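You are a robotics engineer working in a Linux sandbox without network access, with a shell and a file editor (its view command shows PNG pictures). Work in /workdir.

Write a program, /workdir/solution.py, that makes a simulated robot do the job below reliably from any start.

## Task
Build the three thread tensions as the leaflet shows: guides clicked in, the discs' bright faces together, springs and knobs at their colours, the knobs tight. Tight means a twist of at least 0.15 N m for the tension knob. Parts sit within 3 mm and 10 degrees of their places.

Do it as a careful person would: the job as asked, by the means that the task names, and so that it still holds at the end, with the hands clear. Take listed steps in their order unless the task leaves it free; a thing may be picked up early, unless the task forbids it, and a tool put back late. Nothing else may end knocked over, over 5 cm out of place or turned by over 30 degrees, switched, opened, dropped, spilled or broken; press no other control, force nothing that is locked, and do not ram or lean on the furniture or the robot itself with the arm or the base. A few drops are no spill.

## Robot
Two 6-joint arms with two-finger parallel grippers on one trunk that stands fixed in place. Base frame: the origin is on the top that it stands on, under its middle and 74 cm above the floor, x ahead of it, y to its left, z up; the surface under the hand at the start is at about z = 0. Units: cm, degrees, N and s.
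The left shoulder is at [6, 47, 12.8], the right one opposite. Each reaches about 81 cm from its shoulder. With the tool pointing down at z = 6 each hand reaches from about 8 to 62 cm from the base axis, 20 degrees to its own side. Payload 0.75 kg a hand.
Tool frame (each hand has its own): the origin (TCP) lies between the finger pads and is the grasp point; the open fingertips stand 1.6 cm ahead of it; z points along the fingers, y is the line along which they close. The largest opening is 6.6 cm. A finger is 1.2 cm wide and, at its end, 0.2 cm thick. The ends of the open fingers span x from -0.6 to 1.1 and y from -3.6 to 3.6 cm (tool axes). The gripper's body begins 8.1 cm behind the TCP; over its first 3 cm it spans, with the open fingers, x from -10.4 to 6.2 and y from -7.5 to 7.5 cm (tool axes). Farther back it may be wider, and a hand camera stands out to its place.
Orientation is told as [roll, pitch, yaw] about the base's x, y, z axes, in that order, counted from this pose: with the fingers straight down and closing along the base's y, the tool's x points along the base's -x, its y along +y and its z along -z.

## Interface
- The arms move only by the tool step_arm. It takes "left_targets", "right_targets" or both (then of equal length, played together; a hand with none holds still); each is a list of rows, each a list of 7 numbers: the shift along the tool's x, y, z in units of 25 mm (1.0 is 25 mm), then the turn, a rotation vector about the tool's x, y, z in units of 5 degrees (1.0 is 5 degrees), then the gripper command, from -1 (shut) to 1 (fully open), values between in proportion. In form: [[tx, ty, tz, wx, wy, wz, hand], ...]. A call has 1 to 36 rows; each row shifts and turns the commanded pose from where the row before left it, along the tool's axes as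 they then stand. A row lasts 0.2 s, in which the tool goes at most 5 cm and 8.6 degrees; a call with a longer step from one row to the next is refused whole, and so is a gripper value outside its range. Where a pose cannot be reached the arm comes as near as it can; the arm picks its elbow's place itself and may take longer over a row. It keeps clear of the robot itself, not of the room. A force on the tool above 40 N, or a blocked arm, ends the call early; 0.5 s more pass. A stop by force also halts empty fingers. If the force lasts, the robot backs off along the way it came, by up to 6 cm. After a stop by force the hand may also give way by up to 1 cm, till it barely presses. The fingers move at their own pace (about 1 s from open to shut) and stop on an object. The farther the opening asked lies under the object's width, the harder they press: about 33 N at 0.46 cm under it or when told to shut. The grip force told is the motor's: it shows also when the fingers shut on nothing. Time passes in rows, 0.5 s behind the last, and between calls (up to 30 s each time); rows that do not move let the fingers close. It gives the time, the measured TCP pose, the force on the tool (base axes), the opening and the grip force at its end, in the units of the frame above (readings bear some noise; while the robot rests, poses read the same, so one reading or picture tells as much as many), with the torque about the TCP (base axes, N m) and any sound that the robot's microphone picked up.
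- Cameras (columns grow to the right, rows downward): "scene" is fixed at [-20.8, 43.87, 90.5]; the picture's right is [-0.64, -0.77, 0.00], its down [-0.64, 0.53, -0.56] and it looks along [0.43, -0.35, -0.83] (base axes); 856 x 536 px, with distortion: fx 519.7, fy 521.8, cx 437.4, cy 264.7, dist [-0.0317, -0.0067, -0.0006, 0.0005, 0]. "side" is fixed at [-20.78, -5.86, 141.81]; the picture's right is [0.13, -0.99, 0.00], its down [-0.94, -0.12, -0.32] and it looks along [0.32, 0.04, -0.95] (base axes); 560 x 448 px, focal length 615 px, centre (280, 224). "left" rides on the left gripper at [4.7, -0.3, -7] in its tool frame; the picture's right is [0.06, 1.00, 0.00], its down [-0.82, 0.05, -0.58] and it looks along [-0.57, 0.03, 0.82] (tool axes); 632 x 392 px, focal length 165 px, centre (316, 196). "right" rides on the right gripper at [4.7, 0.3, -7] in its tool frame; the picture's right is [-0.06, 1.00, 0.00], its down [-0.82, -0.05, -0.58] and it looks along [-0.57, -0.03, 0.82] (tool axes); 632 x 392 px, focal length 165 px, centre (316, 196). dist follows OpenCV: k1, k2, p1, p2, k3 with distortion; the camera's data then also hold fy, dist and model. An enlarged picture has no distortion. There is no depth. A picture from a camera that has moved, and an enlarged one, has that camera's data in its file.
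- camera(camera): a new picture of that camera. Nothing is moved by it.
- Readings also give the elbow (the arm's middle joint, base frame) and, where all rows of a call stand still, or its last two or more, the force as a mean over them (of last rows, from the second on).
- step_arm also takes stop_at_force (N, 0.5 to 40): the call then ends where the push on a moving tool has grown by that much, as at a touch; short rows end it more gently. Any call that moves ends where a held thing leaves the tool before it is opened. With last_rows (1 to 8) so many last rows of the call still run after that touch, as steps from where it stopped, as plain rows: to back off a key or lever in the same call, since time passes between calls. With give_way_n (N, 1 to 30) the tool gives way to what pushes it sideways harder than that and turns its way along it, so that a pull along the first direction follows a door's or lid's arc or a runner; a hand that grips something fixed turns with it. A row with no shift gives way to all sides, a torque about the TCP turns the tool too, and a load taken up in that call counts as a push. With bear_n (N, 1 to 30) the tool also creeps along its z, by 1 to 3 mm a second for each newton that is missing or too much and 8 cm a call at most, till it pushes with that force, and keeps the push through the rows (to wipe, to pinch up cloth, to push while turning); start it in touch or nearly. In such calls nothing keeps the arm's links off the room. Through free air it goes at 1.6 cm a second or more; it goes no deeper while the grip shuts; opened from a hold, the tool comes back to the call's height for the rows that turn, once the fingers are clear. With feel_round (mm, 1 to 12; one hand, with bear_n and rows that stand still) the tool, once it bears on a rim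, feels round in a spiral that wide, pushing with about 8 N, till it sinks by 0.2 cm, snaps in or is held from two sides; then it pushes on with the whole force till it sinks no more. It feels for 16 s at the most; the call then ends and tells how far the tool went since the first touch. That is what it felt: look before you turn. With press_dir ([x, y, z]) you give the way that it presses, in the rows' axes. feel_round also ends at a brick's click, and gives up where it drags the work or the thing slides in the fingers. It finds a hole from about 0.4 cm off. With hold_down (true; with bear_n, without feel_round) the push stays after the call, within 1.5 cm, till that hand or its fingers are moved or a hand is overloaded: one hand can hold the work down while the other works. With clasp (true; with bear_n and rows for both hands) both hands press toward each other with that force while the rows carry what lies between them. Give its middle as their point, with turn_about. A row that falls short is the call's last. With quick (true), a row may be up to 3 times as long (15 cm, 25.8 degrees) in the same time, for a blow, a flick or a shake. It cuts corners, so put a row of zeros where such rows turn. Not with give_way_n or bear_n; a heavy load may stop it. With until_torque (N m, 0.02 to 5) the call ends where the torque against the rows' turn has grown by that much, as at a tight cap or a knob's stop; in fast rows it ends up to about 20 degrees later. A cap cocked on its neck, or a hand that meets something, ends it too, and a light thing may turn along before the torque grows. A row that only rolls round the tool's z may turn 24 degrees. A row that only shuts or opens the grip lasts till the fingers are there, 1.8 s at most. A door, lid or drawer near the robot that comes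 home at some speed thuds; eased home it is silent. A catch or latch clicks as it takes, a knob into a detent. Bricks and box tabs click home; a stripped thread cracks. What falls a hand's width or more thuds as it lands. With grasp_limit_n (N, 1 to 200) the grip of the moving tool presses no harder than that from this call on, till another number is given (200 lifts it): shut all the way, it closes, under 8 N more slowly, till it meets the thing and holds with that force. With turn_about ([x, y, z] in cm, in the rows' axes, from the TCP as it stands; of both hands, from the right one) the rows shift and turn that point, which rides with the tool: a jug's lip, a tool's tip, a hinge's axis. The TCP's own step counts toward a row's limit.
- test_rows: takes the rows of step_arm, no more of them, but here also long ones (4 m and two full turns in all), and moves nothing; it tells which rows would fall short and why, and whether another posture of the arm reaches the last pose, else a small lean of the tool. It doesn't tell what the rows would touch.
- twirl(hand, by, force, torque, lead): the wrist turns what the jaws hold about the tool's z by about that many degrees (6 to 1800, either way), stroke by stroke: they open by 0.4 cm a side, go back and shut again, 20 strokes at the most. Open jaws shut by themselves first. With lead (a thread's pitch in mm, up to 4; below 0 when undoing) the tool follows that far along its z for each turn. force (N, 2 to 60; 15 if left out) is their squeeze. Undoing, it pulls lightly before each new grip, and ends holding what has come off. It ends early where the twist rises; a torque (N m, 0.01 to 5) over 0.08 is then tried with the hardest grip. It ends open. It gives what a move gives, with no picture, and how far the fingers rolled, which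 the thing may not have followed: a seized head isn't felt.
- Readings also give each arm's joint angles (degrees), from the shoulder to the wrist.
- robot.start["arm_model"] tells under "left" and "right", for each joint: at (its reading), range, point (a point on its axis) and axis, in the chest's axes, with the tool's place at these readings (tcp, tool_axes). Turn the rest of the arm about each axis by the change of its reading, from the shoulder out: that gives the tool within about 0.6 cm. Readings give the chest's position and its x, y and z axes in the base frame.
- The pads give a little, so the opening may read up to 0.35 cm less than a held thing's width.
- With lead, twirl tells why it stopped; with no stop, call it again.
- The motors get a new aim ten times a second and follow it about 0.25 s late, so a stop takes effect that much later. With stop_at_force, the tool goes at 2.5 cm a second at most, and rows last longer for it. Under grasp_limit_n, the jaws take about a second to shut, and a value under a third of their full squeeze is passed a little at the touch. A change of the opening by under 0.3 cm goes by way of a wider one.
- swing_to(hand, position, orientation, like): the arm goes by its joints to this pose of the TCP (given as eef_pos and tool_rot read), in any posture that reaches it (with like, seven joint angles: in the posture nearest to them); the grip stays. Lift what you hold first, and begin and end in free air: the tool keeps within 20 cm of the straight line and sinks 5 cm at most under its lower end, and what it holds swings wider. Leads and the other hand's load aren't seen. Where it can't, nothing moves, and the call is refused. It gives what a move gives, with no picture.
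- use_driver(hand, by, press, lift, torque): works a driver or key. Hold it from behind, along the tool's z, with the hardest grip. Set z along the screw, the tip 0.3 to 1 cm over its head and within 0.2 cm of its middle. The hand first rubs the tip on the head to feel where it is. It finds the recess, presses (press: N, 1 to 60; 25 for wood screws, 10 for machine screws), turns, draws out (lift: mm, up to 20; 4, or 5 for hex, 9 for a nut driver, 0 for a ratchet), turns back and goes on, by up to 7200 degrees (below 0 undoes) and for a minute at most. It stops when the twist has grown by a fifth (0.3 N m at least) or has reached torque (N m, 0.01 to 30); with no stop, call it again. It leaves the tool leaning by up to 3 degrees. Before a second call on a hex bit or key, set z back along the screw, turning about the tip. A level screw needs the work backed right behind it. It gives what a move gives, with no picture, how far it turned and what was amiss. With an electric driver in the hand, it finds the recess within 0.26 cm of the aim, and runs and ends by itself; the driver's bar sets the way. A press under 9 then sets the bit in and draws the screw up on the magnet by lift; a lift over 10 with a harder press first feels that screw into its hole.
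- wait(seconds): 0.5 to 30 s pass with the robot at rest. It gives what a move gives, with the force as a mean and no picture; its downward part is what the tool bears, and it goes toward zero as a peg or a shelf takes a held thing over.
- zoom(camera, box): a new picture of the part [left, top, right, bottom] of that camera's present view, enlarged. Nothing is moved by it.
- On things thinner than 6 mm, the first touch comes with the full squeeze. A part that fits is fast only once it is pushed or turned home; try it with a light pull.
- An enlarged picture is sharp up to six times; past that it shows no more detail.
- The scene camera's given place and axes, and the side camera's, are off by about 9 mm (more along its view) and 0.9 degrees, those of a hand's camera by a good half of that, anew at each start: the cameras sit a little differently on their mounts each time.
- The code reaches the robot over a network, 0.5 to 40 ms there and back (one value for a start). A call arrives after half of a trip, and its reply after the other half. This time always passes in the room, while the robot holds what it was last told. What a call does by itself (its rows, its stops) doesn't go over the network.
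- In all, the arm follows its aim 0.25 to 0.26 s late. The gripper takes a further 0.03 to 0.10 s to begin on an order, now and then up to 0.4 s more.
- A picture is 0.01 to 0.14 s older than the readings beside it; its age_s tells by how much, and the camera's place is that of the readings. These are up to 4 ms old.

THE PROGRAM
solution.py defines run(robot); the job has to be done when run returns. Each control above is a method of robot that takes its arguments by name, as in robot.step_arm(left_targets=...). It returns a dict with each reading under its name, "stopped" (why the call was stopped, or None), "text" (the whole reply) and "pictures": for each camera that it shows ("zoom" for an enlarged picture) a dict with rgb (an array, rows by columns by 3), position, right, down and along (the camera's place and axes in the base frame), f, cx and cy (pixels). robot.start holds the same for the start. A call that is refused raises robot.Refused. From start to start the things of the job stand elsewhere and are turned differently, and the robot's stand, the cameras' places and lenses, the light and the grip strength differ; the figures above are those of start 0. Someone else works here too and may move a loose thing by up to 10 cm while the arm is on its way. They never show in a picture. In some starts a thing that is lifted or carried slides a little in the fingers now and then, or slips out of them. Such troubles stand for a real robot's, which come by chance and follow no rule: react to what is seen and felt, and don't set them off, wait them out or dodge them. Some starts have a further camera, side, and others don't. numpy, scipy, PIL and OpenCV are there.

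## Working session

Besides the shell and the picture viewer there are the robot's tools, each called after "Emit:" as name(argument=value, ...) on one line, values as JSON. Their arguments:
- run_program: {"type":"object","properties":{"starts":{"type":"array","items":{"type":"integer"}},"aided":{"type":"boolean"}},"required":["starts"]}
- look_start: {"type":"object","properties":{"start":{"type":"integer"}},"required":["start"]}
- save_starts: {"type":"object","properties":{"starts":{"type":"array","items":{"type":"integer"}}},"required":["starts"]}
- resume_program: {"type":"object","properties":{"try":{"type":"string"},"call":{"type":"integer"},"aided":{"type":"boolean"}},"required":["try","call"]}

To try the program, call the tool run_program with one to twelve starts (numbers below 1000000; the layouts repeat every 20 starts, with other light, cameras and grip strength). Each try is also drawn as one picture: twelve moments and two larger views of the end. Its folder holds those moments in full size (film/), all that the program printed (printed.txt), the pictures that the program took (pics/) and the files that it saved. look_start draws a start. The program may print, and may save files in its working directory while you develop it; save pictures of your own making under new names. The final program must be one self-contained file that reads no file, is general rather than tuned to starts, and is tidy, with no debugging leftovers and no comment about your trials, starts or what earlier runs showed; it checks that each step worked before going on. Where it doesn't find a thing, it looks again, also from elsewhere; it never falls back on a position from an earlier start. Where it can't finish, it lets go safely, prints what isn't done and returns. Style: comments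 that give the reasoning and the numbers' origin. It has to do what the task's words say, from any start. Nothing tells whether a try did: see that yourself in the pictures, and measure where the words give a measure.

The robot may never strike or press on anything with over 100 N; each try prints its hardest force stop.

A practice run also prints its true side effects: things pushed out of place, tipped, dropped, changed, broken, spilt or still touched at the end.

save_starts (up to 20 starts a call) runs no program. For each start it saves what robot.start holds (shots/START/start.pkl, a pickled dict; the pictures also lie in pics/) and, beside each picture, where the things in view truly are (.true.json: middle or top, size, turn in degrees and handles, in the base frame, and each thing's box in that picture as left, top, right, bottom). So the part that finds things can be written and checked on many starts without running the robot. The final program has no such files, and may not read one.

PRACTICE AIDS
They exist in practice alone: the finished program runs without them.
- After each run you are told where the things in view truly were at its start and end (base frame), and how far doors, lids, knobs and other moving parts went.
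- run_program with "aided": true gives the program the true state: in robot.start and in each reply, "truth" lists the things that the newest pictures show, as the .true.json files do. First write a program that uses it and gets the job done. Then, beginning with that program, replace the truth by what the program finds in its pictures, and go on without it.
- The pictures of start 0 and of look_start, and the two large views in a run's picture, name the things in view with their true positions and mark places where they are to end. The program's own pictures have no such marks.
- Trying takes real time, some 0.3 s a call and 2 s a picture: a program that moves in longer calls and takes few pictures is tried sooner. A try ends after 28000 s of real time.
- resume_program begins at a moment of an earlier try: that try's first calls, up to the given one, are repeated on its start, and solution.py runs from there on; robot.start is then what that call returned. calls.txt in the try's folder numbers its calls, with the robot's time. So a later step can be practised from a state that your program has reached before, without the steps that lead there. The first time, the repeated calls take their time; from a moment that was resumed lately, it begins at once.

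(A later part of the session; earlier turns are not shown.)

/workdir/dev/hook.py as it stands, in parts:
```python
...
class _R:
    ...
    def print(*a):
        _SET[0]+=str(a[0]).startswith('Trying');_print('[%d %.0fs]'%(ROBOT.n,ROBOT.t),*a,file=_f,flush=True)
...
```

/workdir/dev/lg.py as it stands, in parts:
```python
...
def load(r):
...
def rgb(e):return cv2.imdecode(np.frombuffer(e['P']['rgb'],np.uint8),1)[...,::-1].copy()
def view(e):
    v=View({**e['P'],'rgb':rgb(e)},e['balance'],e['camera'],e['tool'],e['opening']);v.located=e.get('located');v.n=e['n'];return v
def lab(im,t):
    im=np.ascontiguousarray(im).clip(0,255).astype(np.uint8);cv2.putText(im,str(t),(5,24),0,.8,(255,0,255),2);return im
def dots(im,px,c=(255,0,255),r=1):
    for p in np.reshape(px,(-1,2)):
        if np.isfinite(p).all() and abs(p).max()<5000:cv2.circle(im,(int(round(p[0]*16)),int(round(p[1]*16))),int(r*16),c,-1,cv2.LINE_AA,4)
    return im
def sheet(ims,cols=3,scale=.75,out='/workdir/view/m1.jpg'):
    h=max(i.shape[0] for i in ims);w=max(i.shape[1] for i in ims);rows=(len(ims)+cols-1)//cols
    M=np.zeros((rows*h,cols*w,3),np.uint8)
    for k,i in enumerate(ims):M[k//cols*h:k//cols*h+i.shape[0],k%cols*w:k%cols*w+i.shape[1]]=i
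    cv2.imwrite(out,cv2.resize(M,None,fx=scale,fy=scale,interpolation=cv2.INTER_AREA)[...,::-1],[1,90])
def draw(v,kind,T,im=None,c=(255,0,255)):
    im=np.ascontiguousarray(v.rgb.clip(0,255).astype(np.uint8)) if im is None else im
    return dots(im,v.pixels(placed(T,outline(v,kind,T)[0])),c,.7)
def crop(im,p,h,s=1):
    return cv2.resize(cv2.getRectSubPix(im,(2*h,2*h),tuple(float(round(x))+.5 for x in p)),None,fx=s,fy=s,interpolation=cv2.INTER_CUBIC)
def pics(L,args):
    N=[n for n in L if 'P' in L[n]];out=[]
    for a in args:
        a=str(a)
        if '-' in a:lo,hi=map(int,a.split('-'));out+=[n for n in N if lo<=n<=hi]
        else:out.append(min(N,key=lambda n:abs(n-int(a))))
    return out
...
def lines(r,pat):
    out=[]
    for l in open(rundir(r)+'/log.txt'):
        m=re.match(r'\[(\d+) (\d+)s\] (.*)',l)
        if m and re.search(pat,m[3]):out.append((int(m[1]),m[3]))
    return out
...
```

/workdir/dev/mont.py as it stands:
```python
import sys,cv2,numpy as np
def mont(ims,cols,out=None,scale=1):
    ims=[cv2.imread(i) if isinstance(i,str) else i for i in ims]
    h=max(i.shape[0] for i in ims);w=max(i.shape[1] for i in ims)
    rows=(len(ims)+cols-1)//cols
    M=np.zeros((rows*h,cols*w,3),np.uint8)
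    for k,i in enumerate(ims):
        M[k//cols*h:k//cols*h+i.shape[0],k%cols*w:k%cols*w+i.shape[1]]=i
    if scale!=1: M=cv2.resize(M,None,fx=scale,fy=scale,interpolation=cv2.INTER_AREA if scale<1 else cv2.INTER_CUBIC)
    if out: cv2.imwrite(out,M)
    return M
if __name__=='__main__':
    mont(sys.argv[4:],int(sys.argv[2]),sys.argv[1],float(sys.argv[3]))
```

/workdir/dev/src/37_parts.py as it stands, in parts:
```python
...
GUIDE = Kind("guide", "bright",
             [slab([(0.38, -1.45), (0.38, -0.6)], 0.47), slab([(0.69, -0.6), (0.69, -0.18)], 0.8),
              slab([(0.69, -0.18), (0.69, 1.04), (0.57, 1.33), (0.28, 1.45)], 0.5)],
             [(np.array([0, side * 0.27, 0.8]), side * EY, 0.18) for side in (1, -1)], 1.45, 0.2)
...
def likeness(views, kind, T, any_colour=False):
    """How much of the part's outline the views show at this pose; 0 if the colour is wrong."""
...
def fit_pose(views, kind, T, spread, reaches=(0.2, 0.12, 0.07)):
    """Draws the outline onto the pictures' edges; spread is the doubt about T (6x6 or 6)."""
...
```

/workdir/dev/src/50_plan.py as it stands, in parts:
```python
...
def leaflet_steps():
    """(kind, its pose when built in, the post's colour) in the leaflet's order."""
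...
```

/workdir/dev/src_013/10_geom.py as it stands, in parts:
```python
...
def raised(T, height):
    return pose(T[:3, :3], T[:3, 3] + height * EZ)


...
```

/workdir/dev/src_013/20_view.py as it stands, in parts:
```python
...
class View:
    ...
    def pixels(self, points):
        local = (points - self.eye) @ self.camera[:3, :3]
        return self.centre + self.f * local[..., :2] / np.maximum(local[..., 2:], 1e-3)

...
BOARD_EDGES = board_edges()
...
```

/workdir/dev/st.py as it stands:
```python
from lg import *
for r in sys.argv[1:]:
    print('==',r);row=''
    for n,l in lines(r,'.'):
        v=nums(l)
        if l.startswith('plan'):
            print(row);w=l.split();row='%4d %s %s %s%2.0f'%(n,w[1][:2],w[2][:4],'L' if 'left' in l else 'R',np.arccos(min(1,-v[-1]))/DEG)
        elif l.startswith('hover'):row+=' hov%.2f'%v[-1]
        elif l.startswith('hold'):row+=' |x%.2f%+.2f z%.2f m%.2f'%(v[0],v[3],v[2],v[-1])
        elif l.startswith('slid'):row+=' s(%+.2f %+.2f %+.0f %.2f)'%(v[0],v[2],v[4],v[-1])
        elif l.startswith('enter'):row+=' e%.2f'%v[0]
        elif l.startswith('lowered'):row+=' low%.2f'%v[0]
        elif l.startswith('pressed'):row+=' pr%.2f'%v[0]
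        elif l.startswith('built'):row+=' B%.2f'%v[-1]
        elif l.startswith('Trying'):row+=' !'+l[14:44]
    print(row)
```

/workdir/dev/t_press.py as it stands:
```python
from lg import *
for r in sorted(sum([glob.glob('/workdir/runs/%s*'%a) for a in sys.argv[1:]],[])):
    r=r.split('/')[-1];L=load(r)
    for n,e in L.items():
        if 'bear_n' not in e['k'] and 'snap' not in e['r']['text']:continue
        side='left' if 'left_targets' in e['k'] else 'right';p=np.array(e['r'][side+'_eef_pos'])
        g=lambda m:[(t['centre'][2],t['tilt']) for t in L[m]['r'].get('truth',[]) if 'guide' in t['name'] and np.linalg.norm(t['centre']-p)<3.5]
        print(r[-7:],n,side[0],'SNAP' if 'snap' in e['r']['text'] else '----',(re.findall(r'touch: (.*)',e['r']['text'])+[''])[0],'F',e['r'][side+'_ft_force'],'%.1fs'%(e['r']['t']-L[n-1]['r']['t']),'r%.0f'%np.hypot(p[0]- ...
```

Emit:
run_program(starts=[45,5,25,11,56,58], aided=true)

```text
start 45: the program ran to its end; ended at 479 s after 328 calls; force stops 0; side effects: none; picture: runs/018_start45/film.png
truly, at the start (base frame, cm): tension disc middle [16.5, 6.5, 2.3], turned -90.0 degrees; tension disc middle [23.0, 6.5, 2.3], turned -90.0 degrees; spring seat middle [29.5, 6.5, 2.5], turned -90.0 degrees; tension spring middle [29.5, -31.3, 2.9], turned -90.0 degrees; tension disc middle [16.5, 12.3, 2.3], turned -90.0 degrees; tension disc middle [23.0, 12.3, 2.3], turned -90.0 degrees; spring seat middle [29.5, 12.3, 2.5], turned -90.0 degrees; tension spring middle [29.5, -37.1, 2.9], turned -90.0 degrees; tension disc middle [16.5, 18.1, 2.3], turned -90.0 degrees; tension disc middle [23.0, 18.1, 2.3], turned -90.0 degrees; spring seat middle [29.5, 18.1, 2.5], turned -90.0 degrees; tension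 spring middle [29.5, -25.5, 2.9], turned -90.0 degrees; tension knob middle [23.9, -44.0, 1.1], turned 162.0 degrees; thread guide middle [7.3, -26.1, 1.5], turned -107.0 degrees; tension knob middle [22.5, -25.5, 2.4], turned -90.0 degrees; thread guide middle [12.2, -30.1, 2.8], turned -164.0 degrees
truly, at the end (base frame, cm): tension disc middle [16.5, 6.5, 2.3], turned -90.0 degrees; tension disc middle [23.0, 6.5, 2.3], turned -90.0 degrees; spring seat middle [29.5, 6.5, 2.5], turned -90.0 degrees; tension spring middle [29.5, -31.3, 2.9], turned -90.0 degrees; tension disc middle [16.5, 12.3, 2.3], turned -90.0 degrees; tension disc middle [23.0, 12.3, 2.3], turned -90.0 degrees; spring seat middle [29.5, 12.3, 2.5], turned -90.0 degrees; tension spring middle [29.5, -37.1, 2.9], turned -90.0 degrees; tension disc middle [16.5, 18.1, 2.3], turned -90.0 degrees; tension disc middle [23.0, 18.1, 2.3], turned -90.0 degrees; spring seat middle [29.5, 18.1, 2.5], turned -90.0 degrees; tension spring middle [29.5, -25.5, 2.9], turned -90.0 degrees; tension knob middle [23.9, -44.0, 1.1], turned 162.0 degrees; thread guide middle [24.0, -2.5, 4.5], turned -90.0 degrees; tension knob middle [22.5, -25.5, 2.4], turned -90.0 degrees; thread guide middle [24.0, -9.5, 4.5], turned -90.0 degrees

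start 5: the program ran to its end; ended at 456 s after 285 calls; force stops 0; side effects: none; picture: runs/018_start5/film.png
truly, at the start (base frame, cm): tension disc middle [16.5, 6.5, 2.3], turned -90.0 degrees; tension disc middle [23.0, 6.5, 2.3], turned -90.0 degrees; spring seat middle [29.5, 6.5, 2.5], turned -90.0 degrees; tension spring middle [29.5, -31.3, 2.9], turned -90.0 degrees; tension disc middle [16.5, 12.3, 2.3], turned -90.0 degrees; tension disc middle [23.0, 12.3, 2.3], turned -90.0 degrees; spring seat middle [29.5, 12.3, 2.5], turned -90.0 degrees; tension spring middle [29.5, -37.1, 2.9], turned -90.0 degrees; tension disc middle [16.5, 18.1, 2.3], turned -90.0 degrees; tension disc middle [23.0, 18.1, 2.3], turned -90.0 degrees; spring seat middle [29.5, 18.1, 2.5], turned -90.0 degrees; tension spring middle [29.5, -25.5, 2.9], turned -90.0 degrees; tension knob middle [23.9, -44.0, 1.1], turned 162.0 degrees; thread guide middle [7.3, -26.1, 1.5], turned -107.0 degrees; tension knob middle [22.5, -25.5, 2.4], turned -90.0 degrees; thread guide middle [12.2, -30.1, 2.8], turned -164.0 degrees
truly, at the end (base frame, cm): tension disc middle [16.5, 6.5, 2.3], turned -90.0 degrees; tension disc middle [23.0, 6.5, 2.3], turned -90.0 degrees; spring seat middle [29.5, 6.5, 2.5], turned -90.0 degrees; tension spring middle [29.5, -31.3, 2.9], turned -90.0 degrees; tension disc middle [16.5, 12.3, 2.3], turned -90.0 degrees; tension disc middle [23.0, 12.3, 2.3], turned -90.0 degrees; spring seat middle [29.5, 12.3, 2.5], turned -90.0 degrees; tension spring middle [29.5, -37.1, 2.9], turned -90.0 degrees; tension disc middle [16.5, 18.1, 2.3], turned -90.0 degrees; tension disc middle [23.0, 18.1, 2.3], turned -90.0 degrees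; spring seat middle [29.5, 18.1, 2.5], turned -90.0 degrees; tension spring middle [29.5, -25.5, 2.9], turned -90.0 degrees; tension knob middle [23.9, -44.0, 1.1], turned 162.0 degrees; thread guide middle [24.0, -2.5, 4.5], turned -90.0 degrees; tension knob middle [22.5, -25.5, 2.4], turned -90.0 degrees; thread guide middle [24.0, -9.5, 4.5], turned -90.0 degrees

start 25: the program ran to its end; ended at 346 s after 170 calls; force stops 0; side effects: none; picture: runs/018_start25/film.png
truly, at the start (base frame, cm): tension disc middle [16.5, 6.5, 2.3], turned -90.0 degrees; tension disc middle [23.0, 6.5, 2.3], turned -90.0 degrees; spring seat middle [29.5, 6.5, 2.5], turned -90.0 degrees; tension spring middle [29.5, -31.3, 2.9], turned -90.0 degrees; tension disc middle [16.5, 12.3, 2.3], turned -90.0 degrees; tension disc middle [23.0, 12.3, 2.3], turned -90.0 degrees; spring seat middle [29.5, 12.3, 2.5], turned -90.0 degrees; tension spring middle [29.5, -37.1, 2.9], turned -90.0 degrees; tension disc middle [16.5, 18.1, 2.3], turned -90.0 degrees; tension disc middle [23.0, 18.1, 2.3], turned -90.0 degrees; spring seat middle [29.5, 18.1, 2.5], turned -90.0 degrees; tension spring middle [29.5, -25.5, 2.9], turned -90.0 degrees; tension knob middle [23.9, -44.0, 1.1], turned 162.0 degrees; thread guide middle [7.3, -26.1, 1.5], turned -107.0 degrees; tension knob middle [22.5, -25.5, 2.4], turned -90.0 degrees; thread guide middle [12.2, -30.1, 2.8], turned -164.0 degrees
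truly, at the end (base frame, cm): tension disc middle [16.5, 6.5, 2.3], turned -90.0 degrees; tension disc middle [23.0, 6.5, 2.3], turned -90.0 degrees; spring seat middle [29.5, 6.5, 2.5], turned -90.0 degrees; tension spring middle [29.5, -31.3, 2.9], turned -90.0 degrees; tension disc middle [16.5, 12.3, 2.3], turned -90.0 degrees; tension disc middle [23.0, 12.3, 2.3], turned -90.0 degrees; spring seat middle [29.5, 12.3, 2.5], turned -90.0 degrees; tension spring middle [29.5, -37.1, 2.9], turned -90.0 degrees; tension disc middle [16.5, 18.1, 2.3], turned -90.0 degrees; tension disc middle [23.0, 18.1, 2.3], turned -90.0 degrees; spring seat middle [29.5, 18.1, 2.5], turned -90.0 degrees; tension spring middle [29.5, -25.5, 2.9], turned -90.0 degrees; tension knob middle [23.9, -44.0, 1.1], turned 162.0 degrees; thread guide middle [24.0, -2.5, 4.5], turned -90.0 degrees; tension knob middle [22.5, -25.5, 2.4], turned -90.0 degrees; thread guide middle [24.0, -9.5, 4.5], turned -90.0 degrees

start 11: the program ran to its end; ended at 726 s after 202 calls; force stops 1, the hardest at 41 N; side effects: none; picture: runs/018_start11/film.png
truly, at the start (base frame, cm): tension disc middle [11.5, 21.5, 2.3], turned -90.0 degrees; tension disc middle [18.0, 21.5, 2.3], turned -90.0 degrees; spring seat middle [24.5, 21.5, 2.5], turned -90.0 degrees; tension spring middle [24.5, -16.3, 2.9], turned -90.0 degrees; tension disc middle [11.5, 27.3, 2.3], turned -90.0 degrees; tension disc middle [18.0, 27.3, 2.3], turned -90.0 degrees; spring seat middle [24.5, 27.3, 2.5], turned -90.0 degrees; tension spring middle [24.5, -22.1, 2.9], turned -90.0 degrees; tension disc middle [11.5, 33.1, 2.3], turned -90.0 degrees; tension disc middle [18.0, 33.1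, 2.3], turned -90.0 degrees; spring seat middle [24.5, 33.1, 2.5], turned -90.0 degrees; tension spring middle [24.5, -10.5, 2.9], turned -90.0 degrees; tension knob middle [19.3, -25.1, 2.4], turned 82.0 degrees; thread guide middle [3.7, -12.2, 1.5], turned -1.0 degrees; tension knob middle [17.5, -10.5, 2.4], turned -90.0 degrees; thread guide middle [3.7, -13.7, 0.4], turned 120.0 degrees
truly, at the end (base frame, cm): tension disc middle [11.5, 21.5, 2.3], turned -90.0 degrees; tension disc middle [18.0, 21.5, 2.3], turned -90.0 degrees; spring seat middle [24.5, 21.5, 2.5], turned -90.0 degrees; tension spring middle [24.5, -16.3, 2.9], turned -90.0 degrees; tension disc middle [11.5, 27.3, 2.3], turned -90.0 degrees; tension disc middle [18.0, 27.3, 2.3], turned -90.0 degrees; spring seat middle [24.5, 27.3, 2.5], turned -90.0 degrees; tension spring middle [24.5, -22.1, 2.9], turned -90.0 degrees; tension disc middle [11.5, 33.1, 2.3], turned -90.0 degrees; tension disc middle [18.0, 33.1, 2.3], turned -90.0 degrees; spring seat middle [24.5, 33.1, 2.5], turned -90.0 degrees; tension spring middle [24.5, -10.5, 2.9], turned -90.0 degrees; tension knob middle [19.3, -25.1, 2.4], turned 82.0 degrees; thread guide middle [19.0, 12.5, 4.5], turned -90.0 degrees; tension knob middle [17.5, -10.5, 2.4], turned -90.0 degrees; thread guide middle [3.7, -13.7, 0.4], turned 120.0 degrees
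q.copy();r=old(self,*a,**k);after(self,r,pre,a,k);return r
                        ~~~^^^^^^^^^^^^^
  File "solution.py", line 983, in look
    view = self.snap(at, zoom)
  File "solution.py", line 1842, in new
    pre=self.q.copy();r=old(self,*a,**k);after(self,r,pre,a,k);return r
                        ~~~^^^^^^^^^^^^^
  File "solution.py", line 973, in snap
    picture = self.robot.zoom(camera=self.side, box=box)["pictures"]["zoom"]
              ~~~~~~~~~~~~~~~^^^^^^^^^^^^^^^^^^^^^^^^^^^
  File "solution.py", line 1849, in g
    if s.t>DEV_T or _SET[0]>DEV_SETBACKS:raise RuntimeError('dev cap')
                                         ^^^^^^^^^^^^^^^^^^^^^^^^^^^^^
RuntimeError: dev cap

start 56: the program ran to its end; ended at 350 s after 155 calls; force stops 0; side effects: none; picture: runs/018_start56/film.png
truly, at the start (base frame, cm): tension disc middle [26.5, 21.5, 2.3], turned -90.0 degrees; tension disc middle [33.0, 21.5, 2.3], turned -90.0 degrees; spring seat middle [39.5, 21.5, 2.5], turned -90.0 degrees; tension spring middle [39.5, -16.3, 2.9], turned -90.0 degrees; tension disc middle [26.5, 27.3, 2.3], turned -90.0 degrees; tension disc middle [33.0, 27.3, 2.3], turned -90.0 degrees; spring seat middle [39.5, 27.3, 2.5], turned -90.0 degrees; tension spring middle [39.5, -22.1, 2.9], turned -90.0 degrees; tension disc middle [26.5, 33.1, 2.3], turned -90.0 degrees; tension disc middle [33.0, 33.1, 2.3], turned -90.0 degrees; spring seat middle [39.5, 33.1, 2.5], turned -90.0 degrees; tension spring middle [39.5, -10.5, 2.9], turned -90.0 degrees; tension knob middle [32.5, -31.9, 1.1], turned -99.0 degrees; thread guide middle [22.6, -11.9, 2.8], turned -135.0 degrees; tension knob middle [32.5, -10.5, 2.4], turned -90.0 degrees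; thread guide middle [19.7, -19.9, 1.5], turned 165.0 degrees
truly, at the end (base frame, cm): tension disc middle [26.5, 21.5, 2.3], turned -90.0 degrees; tension disc middle [33.0, 21.5, 2.3], turned -90.0 degrees; spring seat middle [39.5, 21.5, 2.5], turned -90.0 degrees; tension spring middle [39.5, -16.3, 2.9], turned -90.0 degrees; tension disc middle [26.5, 27.3, 2.3], turned -90.0 degrees; tension disc middle [33.0, 27.3, 2.3], turned -90.0 degrees; spring seat middle [39.5, 27.3, 2.5], turned -90.0 degrees; tension spring middle [39.5, -22.1, 2.9], turned -90.0 degrees; tension disc middle [26.5, 33.1, 2.3], turned -90.0 degrees; tension disc middle [33.0, 33.1, 2.3], turned -90.0 degrees; spring seat middle [39.5, 33.1, 2.5], turned -90.0 degrees; tension spring middle [39.5, -10.5, 2.9], turned -90.0 degrees; tension knob middle [32.5, -31.9, 1.1], turned -99.0 degrees; thread guide middle [34.0, 12.4, 4.5], turned -90.0 degrees; tension knob middle [32.5, -10.5, 2.4], turned -90.0 degrees; thread guide middle [33.9, 5.4, 4.5], turned 90.0 degrees

start 58: the program ran to its end; ended at 330 s after 158 calls; force stops 0; side effects: none; picture: runs/018_start58/film.png
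truly, at the start (base frame, cm): tension disc middle [21.5, 11.5, 2.3], turned -90.0 degrees; tension disc middle [28.0, 11.5, 2.3], turned -90.0 degrees; spring seat middle [34.5, 11.5, 2.5], turned -90.0 degrees; tension spring middle [34.5, -26.3, 2.9], turned -90.0 degrees; tension disc middle [21.5, 17.3, 2.3], turned -90.0 degrees; tension disc middle [28.0, 17.3, 2.3], turned -90.0 degrees; spring seat middle [34.5, 17.3, 2.5], turned -90.0 degrees; tension spring middle [34.5, -32.1, 2.9], turned -90.0 degrees; tension disc middle [21.5, 23.1, 2.3], turned -90.0 degrees; tension disc middle [28.0, 23.1, 2.3], turned -90.0 degrees; spring seat middle [34.5, 23.1, 2.5], turned -90.0 degrees; tension spring middle [34.5, -20.5, 2.9], turned -90.0 degrees; tension knob middle [25.5, -40.5, 1.1], turned -120.0 degrees; thread guide middle [14.1, -20.4, 0.4], turned -116.0 degrees; tension knob middle [29.9, -21.1, 2.4], turned 150.0 degrees; thread guide middle [15.5, -28.0, 1.5], turned 124.0 degrees
truly, at the end (base frame, cm): tension disc middle [21.5, 11.5, 2.3], turned -90.0 degrees; tension disc middle [28.0, 11.5, 2.3], turned -90.0 degrees; spring seat middle [34.5, 11.5, 2.5], turned -90.0 degrees; tension spring middle [34.5, -26.3, 2.9], turned -90.0 degrees; tension disc middle [21.5, 17.3, 2.3], turned -90.0 degrees; tension disc middle [28.0, 17.3, 2.3], turned -90.0 degrees; spring seat middle [34.5, 17.3, 2.5], turned -90.0 degrees; tension disc middle [21.5, 23.1, 2.3], turned -90.0 degrees; tension disc middle [28.0, 23.1, 2.3], turned -90.0 degrees; spring seat middle [34.5, 23.1, 2.5], turned -90.0 degrees; tension spring middle [34.5, -20.5, 2.9], turned -90.0 degrees; tension knob middle [25.5, -40.5, 1.1], turned -120.0 degrees; thread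 guide middle [29.0, -11.5, 4.5], turned -90.0 degrees; tension knob middle [29.9, -21.1, 2.4], turned 150.0 degrees; thread guide middle [29.0, 2.5, 4.5], turned 90.0 degrees; tension knob middle [27.5, -26.3, 2.4], turned -90.0 degrees
```

```bash
cd /workdir/dev; python3 st.py 018_start{45,5,25,11,56,58} | sed -E 's/ s\([^)]*\)//g' | cut -c1-200; python3 t_press.py 018 | grep -v SNAP
```

```text
== 018_start45

  45 br guid R11 hov0.71 |x0.11-0.04 z1.76 m0.51 e-0.28 pr-0.06 B0.68
  72 br guid R 8 hov0.69 |x0.11+0.04 z1.70 m0.50 e-0.43 pr0.02 B0.70
 103 br guid R31 hov0.72 !the fingers missed the bright  B0.06
 148 br guid R31 hov0.72 !the fingers missed the bright  B0.07
 194 br guid R31 hov0.69 !the fingers missed the bright  B0.07
 239 br guid R31 hov0.70 !the fingers missed the bright  B0.07
 284 br guid R31 hov0.69 |x0.06-0.00 z1.69 m0.00 e-0.09 e-0.07 e-0.22 pr-0.05 B0.59
== 018_start5

  52 br guid R11 hov0.71 |x0.21-0.00 z1.83 m0.49 e-0.51 pr-0.02 B0.70
  76 br guid R 8 hov0.71 |x0.08-0.08 z1.73 m0.00 e-0.47 pr-0.08 B0.69
 102 br guid R31 hov0.61 !the fingers missed the bright  B0.07
 148 br guid R31 hov0.67 !the fingers missed the bright  B0.05
 193 br guid R31 hov0.70 !the fingers missed the bright  B0.05
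 239 br guid R31 hov0.71 |x0.06-0.05 z1.85 m0.00 e0.05 e0.08 e-0.31 pr0.14 B0.48
== 018_start25

  52 br guid R 8 hov0.55 |x0.35+0.00 z1.81 m0.59 e-0.43 pr-0.15 B0.65
  82 br guid R 8 hov0.75 |x0.09+0.02 z1.76 m0.74 e-0.63 pr-0.05 B0.67
 106 br guid R31 hov0.69 |x-0.02-0.02 z1.74 m0.75 e-0.04 e-0.07 e-0.32 pr-0.01 B0.54 hov0.52 pr0.10 B0.60
== 018_start11

  45 br guid R 8 hov0.77 |x0.18+0.01 z1.75 m0.60 e-0.20 pr0.15 B0.44 !the bright guide is not seen a B0.45
 141 br guid R 8 hov0.74 |x0.12-0.06 z1.80 m0.63 !the right arm was stopped: sto |x0.06-0.16 z1.81 m0.37 B0.53
== 018_start56

  44 br guid L31 hov0.60 !the fingers missed the bright  B0.09
  69 br guid R30 hov0.74 |x0.64+0.06 z1.71 m0.10 e-0.27 pr0.20 B0.63
  98 br guid R11 hov0.60 |x0.48+0.07 z1.78 m0.44 e0.27 e0.26 e-0.40 pr0.41 B0.69
 128 br guid R11 hov0.63 |x0.41+0.01 z1.68 m0.67 e-0.66 pr0.07 B0.68
== 018_start58

  45 br guid R 8 hov0.63 |x0.15-0.03 z1.79 m0.43 e-0.32 pr-0.11 B0.57
  80 br guid R20 hov0.60 |x0.15+0.01 z1.82 m0.46 e-0.64 pr-0.02 B0.68
 111 br guid R57 hov0.63 |x0.29-0.04 z1.97 m0.74
 137 br guid R11 hov0.73 |x0.20+0.02 z1.82 m0.65 e-0.24 pr0.01 B0.69
start11 68 r ---- [-0.01, 0.14, -0.58] F [-4.7, -12.5, -1.9] 5.9s r60 [(5.2, 0)] [(4.7, 7)] [(4.6, 0)]
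start56 87 r ---- [-0.06, 0.1, -0.49] F [2.6, 3.8, 1.9] 14.4s r66 [(4.5, 2)] [(4.5, 0)] [(4.5, 0)]
start56 116 r ---- [-0.1, -0.08, -0.1] F [-1.7, -9.2, 5.9] 17.4s r59 [(4.5, 2)] [(4.5, 0)] [(4.5, 0)]
```

```bash
cd /workdir; cat > dev/w.sh <<'E'
#!/bin/bash
echo "== $1"; awk -F'[][ ]' -v a=$2 -v b=$3 '$2>=a && $2<=b' /workdir/runs/$1/log.txt | grep -v "Not done" | sed -E 's/([0-9]\.[0-9]{2})[0-9]+/\1/g; s/ +/ /g' | cut -c1-${4:-170}
E
chmod +x dev/w.sh; dev/w.sh 018_start45 100 148; dev/w.sh 018_start11 68 165;  dev/w.sh 018_start56 44 120; python3 - <<'E'
import sys;sys.path.insert(0,'/workdir/dev')
from lg import *
L=load('018_start45')
for n in list(range(104,112))+list(range(124,137)):
    e=L[n];print(n,e['name'],e['r'].get('right_eef_pos'),e['tool'][:3,3] if 'tool' in e else '',re.findall('short by.*',e['r']['text']))
ims=[lab(rgb(L[n]),n) for n in pics(L,['105-107'])]
L=load('018_start11');ims+=[lab(rgb(L[n]),n) for n in pics(L,['69-78'])]
L=load('018_start56');ims+=[lab(rgb(L[n]),n) for n in pics(L,['41','44','48',69])]
sheet(ims,4,.6)
E
```

```text
== 018_start45
[103 223s] inspected bright guide [-11.92 -26.51 1.45] 0.64 [-12.05 -26.52 1.46] 0.60
[103 223s] plan bright guide [-12.05 -26.52 1.46] [0.01 0. 1. ] 0.60 right [-0.2 -0.46 -0.86] None
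[107 233s] hover bright guide [ 0.11 0. -0. -0.03 -0.01 1.98] 0.72
[134 244s] at grip [ 0.03 0.07 2.8 -0.16 -0.36 -1.53]
[135 246s] gripped 0.0 0.5 [ 0.02 0.06 2.78 -0.17 -0.1 -1.18]
[136 247s] Trying again: the fingers missed the bright guide.
[141 253s] built? bright guide [0.18 0.17 0.17 0.06 0.06]
[148 266s] inspected bright guide [-12.05 -26.52 1.46] 0 [-12.04 -26.52 1.47] 0.60
[148 266s] plan bright guide [-12.04 -26.52 1.47] [0.01 0. 1. ] 0.60 right [-0.21 -0.46 -0.86] None
== 018_start11
[68 166s] pressed 0.15 False
[73 176s] built? bright guide [0.21 0.25 0.49 0.48 0.44]
[73 176s] Trying again: the bright guide is not seen at its place.
[77 180s] built? bright guide [0.19 0.28 0.5 0.49 0.45]
[85 210s] inspected bright guide [3.68 6.67 5.42] 0.62 [4.4 6.39 5.41] 0.36
[91 219s] inspected bright guide [-3.01 8.25 4.37] 0.58 [-2.98 8.25 4.36] 0.37
[99 256s] inspected bright guide [-1.77 -1.01 5.42] 0.60 [-2.91 -1.59 4.37] 0.29
[113 362s] inspected bright guide [1.36 6.31 5.42] 0.68 [0.34 6.23 5.41] 0.26
[123 421s] inspected bright guide [-3.21 0.7 4.37] 0.54 [-3.21 1.16 4.37] 0.30
[141 559s] inspected bright guide [-13.53 -25.17 1.45] 0.55 [-13.41 -25.1 1.45] 0.57
[141 559s] plan bright guide [-13.41 -25.1 1.45] [-0. 0. 1.] 0.57 right [-0.16 -0.07 -0.99] None
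[144 564s] hover bright guide [ 0.01 0.04 -0. 0.28 -0.17 1.39] 0.73
[146 567s] at grip [ 0.02 -0.07 0.01 -0.04 0.08 -0.02]
[147 568s] gripped 0.48 0.5 [ 0.01 -0.12 0.01 -0.26 0.09 0.01]
[152 582s] hold [0.12 0. 1.8 ] [-0.06 -0.01 0.01 0.01 -0.94 -0.01] 0.62
[152 582s] slid [-0.06 -0.01 0.11 0.26 -7.62 -0.11] 0.62
[163 599s] Trying again: the right arm was stopped: stopped in row 6 (right hand): the force on the tool passed its limit at 41 N (the readings are from after the stop); 
== 018_start56
[44 113s] inspected bright guide [ -7.52 -17.37 2.75] 0.54 [ -7.57 -17.41 2.76] 0.56
[44 113s] plan bright guide [ -7.57 -17.41 2.76] [-0.01 0.01 1. ] 0.56 left [-0.36 -0.36 -0.86] None
[50 135s] hover bright guide [-0.03 0.05 -0. 0.14 0.04 1.66] 0.60
[57 144s] at grip [-0.02 0.03 -0.25 -0.17 -0.15 -0.13]
[58 145s] gripped 0.68 0.5 [-0.03 0.04 -0.28 -0.11 -0.08 -0.08]
[59 147s] Trying again: the fingers missed the bright guide.
[63 155s] built? bright guide [-0.07 -0.01 0.03 0.08 0.09]
[69 166s] inspected bright guide [ -7.57 -17.41 2.76] 0 [ -7.6 -17.38 2.77] 0.50
[69 166s] plan bright guide [ -7.6 -17.38 2.77] [-0.01 0.01 1. ] 0.50 right [ 0.34 0.37 -0.87] None
[74 186s] hover bright guide [ 0.11 0.02 -0. -0.04 -0.28 -5.39] 0.74
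[77 190s] at grip [ 0.07 -0.04 -0.02 0. -0.18 0.15]
[78 191s] gripped 0.48 0.5 [ 0.07 -0.03 0.01 0. -0.05 0.09]
[83 202s] hold [0.64 0. 1.71] [ 0.06 -0. 0.01 0.01 -0.21 -0.05] 0.10
[83 202s] slid [ 0.21 0.01 0.5 0.37 -20.44 -0.37] 0.52
[86 207s] enter -0.27 [-0.02 0.04 -0.27 0.07 -0.02 0.09]
[87 221s] pressed 0.19 True
[92 227s] built? bright guide [0.08 0.2 0.34 0.61 0.63]
[98 239s] inspected bright guide [-10.37 -25.46 1.45] 0.62 [-10.49 -25.41 1.45] 0.57
[98 239s] plan bright guide [-10.49 -25.41 1.45] [0. 0. 1.] 0.57 right [-0.17 0.04 -0.98] None
[101 242s] hover bright guide [-0.07 0.03 -0. 0.21 0.09 -1.09] 0.59
[103 245s] at grip [-0.04 -0.02 -0.02 -0.1 0.05 0.14]
[104 246s] gripped 0.48 0.5 [-0.08 0.02 0. 0.02 0.11 0.12]
[109 257s] hold [ 0.48 -0. 1.78] [0.07 0.02 0.01 0.15 0.29 0.03] 0.44
[109 257s] slid [ -0.13 -0.01 0.45 0.65 -18.28 -0.43] 0.75
[113 263s] enter 0.27 [ 0.01 0.09 0.28 0.75 -0.27 0.04]
[114 265s] enter 0.26 [ 0.01 0.1 0.27 0.76 -0.18 -0.14]
[115 267s] enter -0.40 [-0.07 0.03 -0.4 0.56 -0.17 0.11]
[116 285s] pressed 0.41 True
104 step_arm [9.16, -34.39, 7.4]  []
105 step_arm [8.76, -35.28, 6.69] [-11.5  -25.51   6.16] []
106 camera None [-11.47 -25.51   6.2 ] []
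107 zoom None [-11.47 -25.51   6.2 ] []
108 step_arm [8.8, -35.25, 6.47] [-11.47 -25.48   5.96] ['short by 0.4 cm and 1.0 degrees)']
109 swing_to [8.67, -35.47, 6.3]  []
110 step_arm [8.67, -35.47, 6.31] [-11.6  -25.71   5.78] ['short by 0.8 cm and 3.0 degrees)']Traceback (most recent call last):
  File "<stdin>", line 5, in <module>
KeyError: 111
```

View /workdir/view/m1.jpg

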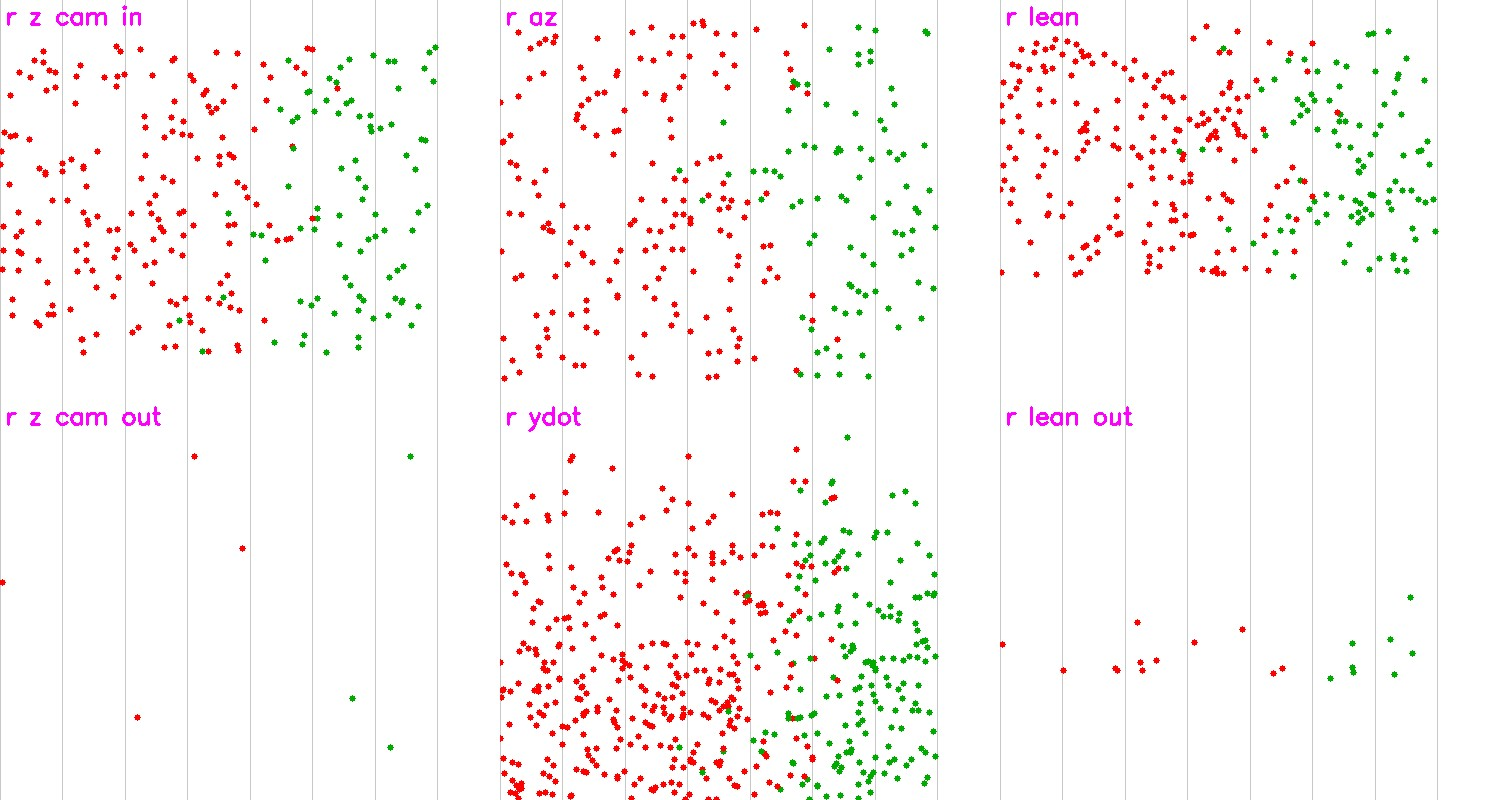

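```bash
cd /workdir; python3 - <<'E'
import sys;sys.path.insert(0,'/workdir/dev')
from lg import *
def show(L,ns,side='right'):
  for n in ns:
    if n not in L:print(n,'refused');continue
    e=L[n];print(n,e['name'],e['r'].get(side+'_eef_pos'),e['tool'][:3,3] if 'tool' in e else '',e['want'][:3,3] if 'want' in e else '',e['r'].get(side+'_ft_force'),re.findall('short by.*|snap',e['r']['text']))
L=load('018_start45');show(L,list(range(126,136))+list(range(286,292))+list(range(304,312)))
ims=[lab(rgb(L[n]),n) for n in pics(L,['105-107'])]
L=load('018_start11');show(L,range(152,165));ims+=[lab(rgb(L[n]),n) for n in pics(L,['69-78',152])]
L=load('018_start56');show(L,range(50,59),'left');show(L,range(84,88));ims+=[lab(rgb(L[n]),n) for n in pics(L,['50',83,109])]
sheet(ims,4,.6)
E
```

```text
126 step_arm [8.67, -35.45, 6.29] [-11.6  -25.69   5.76] [-11.63 -25.74   5.41] [-0.2, -2.2, 0.3] ['short by 0.7 cm and 3.0 degrees)']
127 refused
128 step_arm [8.67, -35.44, 6.29] [-11.6  -25.68   5.76] [-11.63 -25.74   2.96] [-0.3, -2.5, 0.7] ['short by 0.8 cm and 2.0 degrees)']
129 refused
130 step_arm [8.67, -35.44, 6.29] [-11.6  -25.68   5.76] [-11.65 -25.77   2.86] [-0.1, -1.9, 1.4] ['short by 0.8 cm and 2.0 degrees)']
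131 refused
132 step_arm [8.67, -35.44, 6.29] [-11.6  -25.68   5.76] [-11.66 -25.8    2.76] [-0.2, -2.2, 0.8] ['short by 0.8 cm and 2.0 degrees)']
133 refused
134 step_arm [8.67, -35.43, 6.29] [-11.6  -25.67   5.76] [-11.68 -25.83   2.66] [-0.2, -2.0, 0.9] ['short by 0.9 cm and 2.0 degrees)']
135 step_arm [8.66, -35.44, 6.27]   [-1.7, -0.2, 1.1] []
286 step_arm [9.1, -34.78, 6.93] [-11.15 -25.02   6.4 ] [-11.7  -25.74   5.94] [1.6, 1.6, 0.4] []
287 camera None [-11.14 -25.04   6.42]  None []
288 zoom None [-11.14 -25.04   6.42]  None []
289 step_arm [8.73, -35.28, 6.1] [-11.54 -25.52   5.57] [-11.67 -25.74   5.42] [0.1, 1.7, -2.0] []
290 step_arm [8.74, -35.33, 6.09] [-11.53 -25.58   5.56] [-11.67 -25.74   5.42] [-1.6, -2.2, -1.1] []
291 step_arm [8.73, -35.33, 6.08] [-11.54 -25.58   5.55] [-11.67 -25.74   5.42] [-1.2, -2.0, -0.2] []
304 step_arm [21.63, -15.5, 10.77]   [-4.0, -3.8, -0.5] []
305 step_arm [21.87, -15.6, 8.45] [ 1.48 -6.17  8.07] [ 3.8  -7.88  8.06] [-2.1, -2.8, -1.2] []
306 camera None [ 1.5  -6.13  8.1 ]  None []
307 zoom None [ 1.51 -6.13  8.1 ]  None []
308 step_arm [22.73, -16.3, 7.89] [ 2.37 -6.89  7.53] [ 3.79 -7.87  7.16] [-0.3, -1.0, 1.5] []
309 step_arm [22.91, -16.54, 7.65] [ 2.55 -7.13  7.31] [ 3.79 -7.87  7.16] [1.8, 0.8, -0.7] []
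310 step_arm [23.15, -16.62, 7.59] [ 2.79 -7.2   7.27] [ 3.79 -7.87  7.16] [-1.1, -1.6, -2.6] []
311 step_arm [23.42, -16.57, 7.71] [ 3.06 -7.15  7.4 ] [ 3.79 -7.87  7.16] [0.8, 1.0, -1.9] []
152 zoom None [3.77 6.69 9.13]  None []
153 step_arm [19.37, 11.3, 9.07] [3.78 6.66 9.09] [3.81 6.59 7.48] [-0.4, -2.0, 12.1] []
154 step_arm [19.39, 11.5, 9.03] [3.8  6.86 9.06] [3.81 6.59 7.48] [0.0, 0.9, 18.1] []
155 step_arm [19.36, 11.6, 9.0] [3.76 6.96 9.04] [3.81 6.59 7.48] [-3.3, -10.3, 16.6] []
156 step_arm [19.37, 11.63, 8.98] [3.77 6.99 9.01] [3.81 6.59 7.48] [-4.0, -11.9, 18.5] []
157 step_arm [19.39, 11.63, 8.98] [3.79 6.99 9.01] [3.81 6.59 7.48] [-4.3, -12.8, 19.0] []
158 step_arm [19.39, 11.65, 8.97] [3.79 7.01 9.01] [3.81 6.59 7.48] [-1.8, -3.0, 28.9] []
159 step_arm [19.4, 11.65, 8.96] [3.8  7.01 9.  ] [3.81 6.59 7.48] [-1.1, 0.2, 28.5] []
160 step_arm [19.4, 11.65, 8.96] [3.8  7.01 9.  ] [3.81 6.59 7.48] [-4.7, -14.7, 22.8] []
161 step_arm [19.4, 11.67, 8.95] [3.8  7.03 8.99] [3.81 6.59 7.48] [-4.7, -12.8, 26.5] []
162 step_arm [19.41, 11.68, 8.95] [3.81 7.04 8.99] [3.81 6.59 7.48] [-2.2, -3.2, 30.8] []
163 step_arm [19.36, 11.62, 9.02]   [-4.8, -15.4, -2.9] []
164 swing_to [19.37, 11.61, 8.97]   [-2.6, -10.9, 20.1] []
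50 zoom None [ -6.77 -17.31   8.23]  None []
51 step_arm [22.71, -11.39, 6.01] [ -7.45 -16.93   6.02] [ -7.39 -17.13   6.99] [7.3, -14.9, -0.9] []
52 step_arm [22.85, -11.49, 6.74] [ -7.32 -17.04   6.75] [ -7.38 -17.11   6.99] [3.5, -6.0, -1.5] []
53 step_arm [22.75, -11.5, 6.88] [ -7.42 -17.05   6.89] [ -7.38 -17.11   6.99] [0.9, -0.4, -2.3] []
54 step_arm [22.69, -11.59, 4.7] [ -7.46 -17.13   4.71] [ -7.38 -17.12   4.54] [3.8, -5.3, 0.0] []
55 step_arm [22.75, -11.45, 4.48] [ -7.41 -16.99   4.48] [ -7.33 -17.1    4.46] [-2.9, 7.5, -1.7] []
56 step_arm [22.81, -11.67, 4.68] [ -7.35 -17.21   4.69] [ -7.32 -17.16   4.49] [3.1, -6.8, 0.4] []
57 step_arm [22.76, -11.54, 4.29] [ -7.39 -17.08   4.29] [ -7.33 -17.11   4.42] [4.7, -8.1, -0.5] []
58 step_arm [22.75, -11.53, 4.26]   [4.9, -10.5, 0.3] []
84 step_arm [34.49, 12.14, 8.32] [3.94 6.9  7.99] [3.8  6.75 7.56] [0.4, 0.6, 1.4] []
85 step_arm [34.37, 11.99, 7.99] [3.83 6.74 7.66] [3.8  6.75 7.56] [-7.9, -10.9, -0.3] []
86 step_arm [34.32, 12.04, 7.31] [3.78 6.79 6.98] [3.8  6.75 6.71] [-4.6, -8.8, 3.7] ['snap']
87 step_arm [34.34, 12.09, 6.85]   [2.6, 3.8, 1.9] []
```

View /workdir/view/m1.jpg

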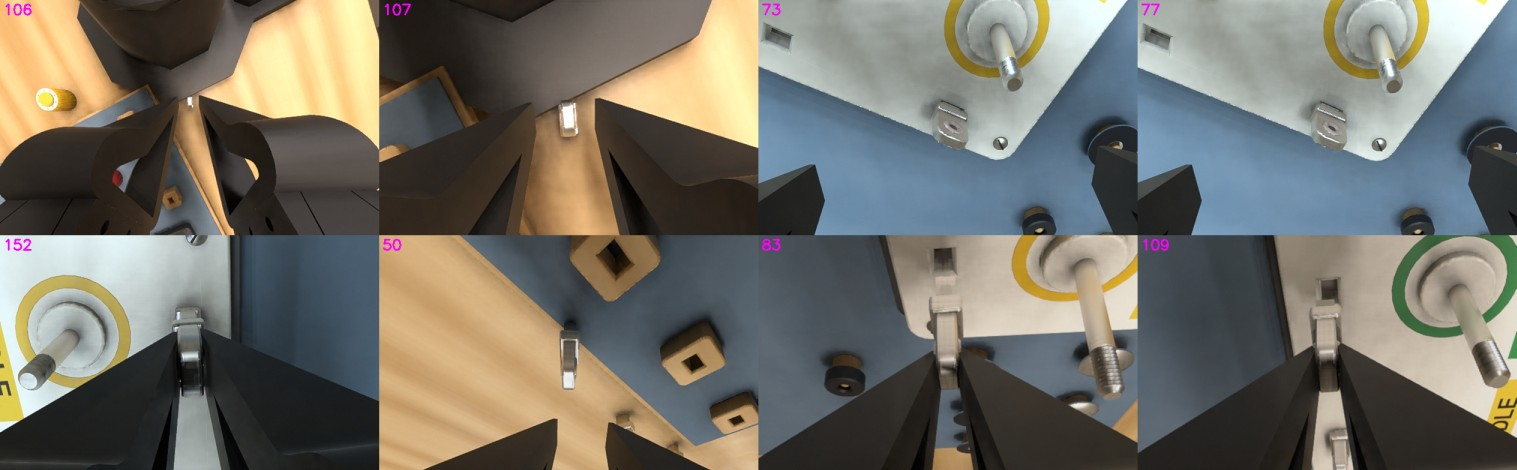

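```bash
cd /workdir/dev; cat > t_built.py <<'E'
from lg import *
ims=[]
for r in sorted(sum([glob.glob('/workdir/runs/%s*'%a) for a in sys.argv[1:]],[])):
    r=r.split('/')[-1];L=load(r);row=[]
    for n,l in lines(r,r'^built\? bright guide'):
        v=view(L[n]);target=min([s[1] for s in leaflet_steps()[:3]],key=lambda T:np.linalg.norm(v.pixels(T[:3,3])-v.size/2))
        def f(sp,re):
            P=[fit_pose([v],GUIDE,raised(target,h),sp,re) for h in np.arange(0,.82,.2)];m=[likeness([v],GUIDE,T) for T in P];return max(m),P[np.argmax(m)]
        a,A=f((0.04,0.04,0.08,0.01,0.01,0.02),(0.12,0.07));b,B=f((0.1,0.1,0.08,0.01,0.01,0.02),(.2,0.12,0.07))
        row.append('%.2f/%.2f%s'%(a,b,'' if v.located else '?'))
        if .3<a<.56:ims.append(lab(crop(dots(draw(v,GUIDE,target),v.pixels(BOARD_EDGES[:,:3]),(0,255,255)),v.pixels(target[:3,3]),130,1.4),'%s %d'%(r[-2:],n)))
    print(r,*row)
sheet(ims,4,1)
E
python3 t_built.py 013 018
```

```text
013_start11 0.63/0.63 0.57/0.57 0.67/0.67
013_start33 0.62/0.62 0.69/0.69 0.71/0.71
013_start40 0.18/0.17 0.67/0.67 0.67/0.68 0.70/0.70
013_start42 0.22/0.25 0.70/0.71 0.74/0.74 0.71/0.71
013_start44 0.64/0.64 0.73/0.72 0.67/0.66
013_start45 0.70/0.70 0.71/0.71 0.12/0.12 0.15/0.17 0.15/0.16 0.11/0.11 0.24/0.28 0.21/0.26 0.25/0.28
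013_start46 0.68/0.69 0.68/0.68 0.71/0.71
013_start49 0.69/0.69 0.71/0.71 0.70/0.69
013_start56 0.74/0.73 0.53/0.52 0.59/0.58
013_start58 0.61/0.60 0.23/0.24 0.70/0.69 0.71/0.71
013_start59 0.50/0.51 0.76/0.77 0.70/0.70 0.72/0.73
013_start63 0.69/0.70 0.61/0.60 0.73/0.73
018_start11 0.50/0.49? 0.50/0.51? 0.53/0.53
018_start25 0.65/0.66 0.68/0.68 0.64/0.63 0.60/0.57
018_start45 0.68/0.70 0.71/0.70 0.17/0.17 0.19/0.18 0.18/0.18 0.18/0.18 0.60/0.58
018_start5 0.70/0.70 0.70/0.70 0.18/0.18 0.18/0.18 0.18/0.18 0.48/0.52?
018_start56 0.09/0.13 0.63/0.63 0.69/0.69 0.68/0.68
018_start58 0.58/0.58 0.69/0.70 0.71/0.69
```

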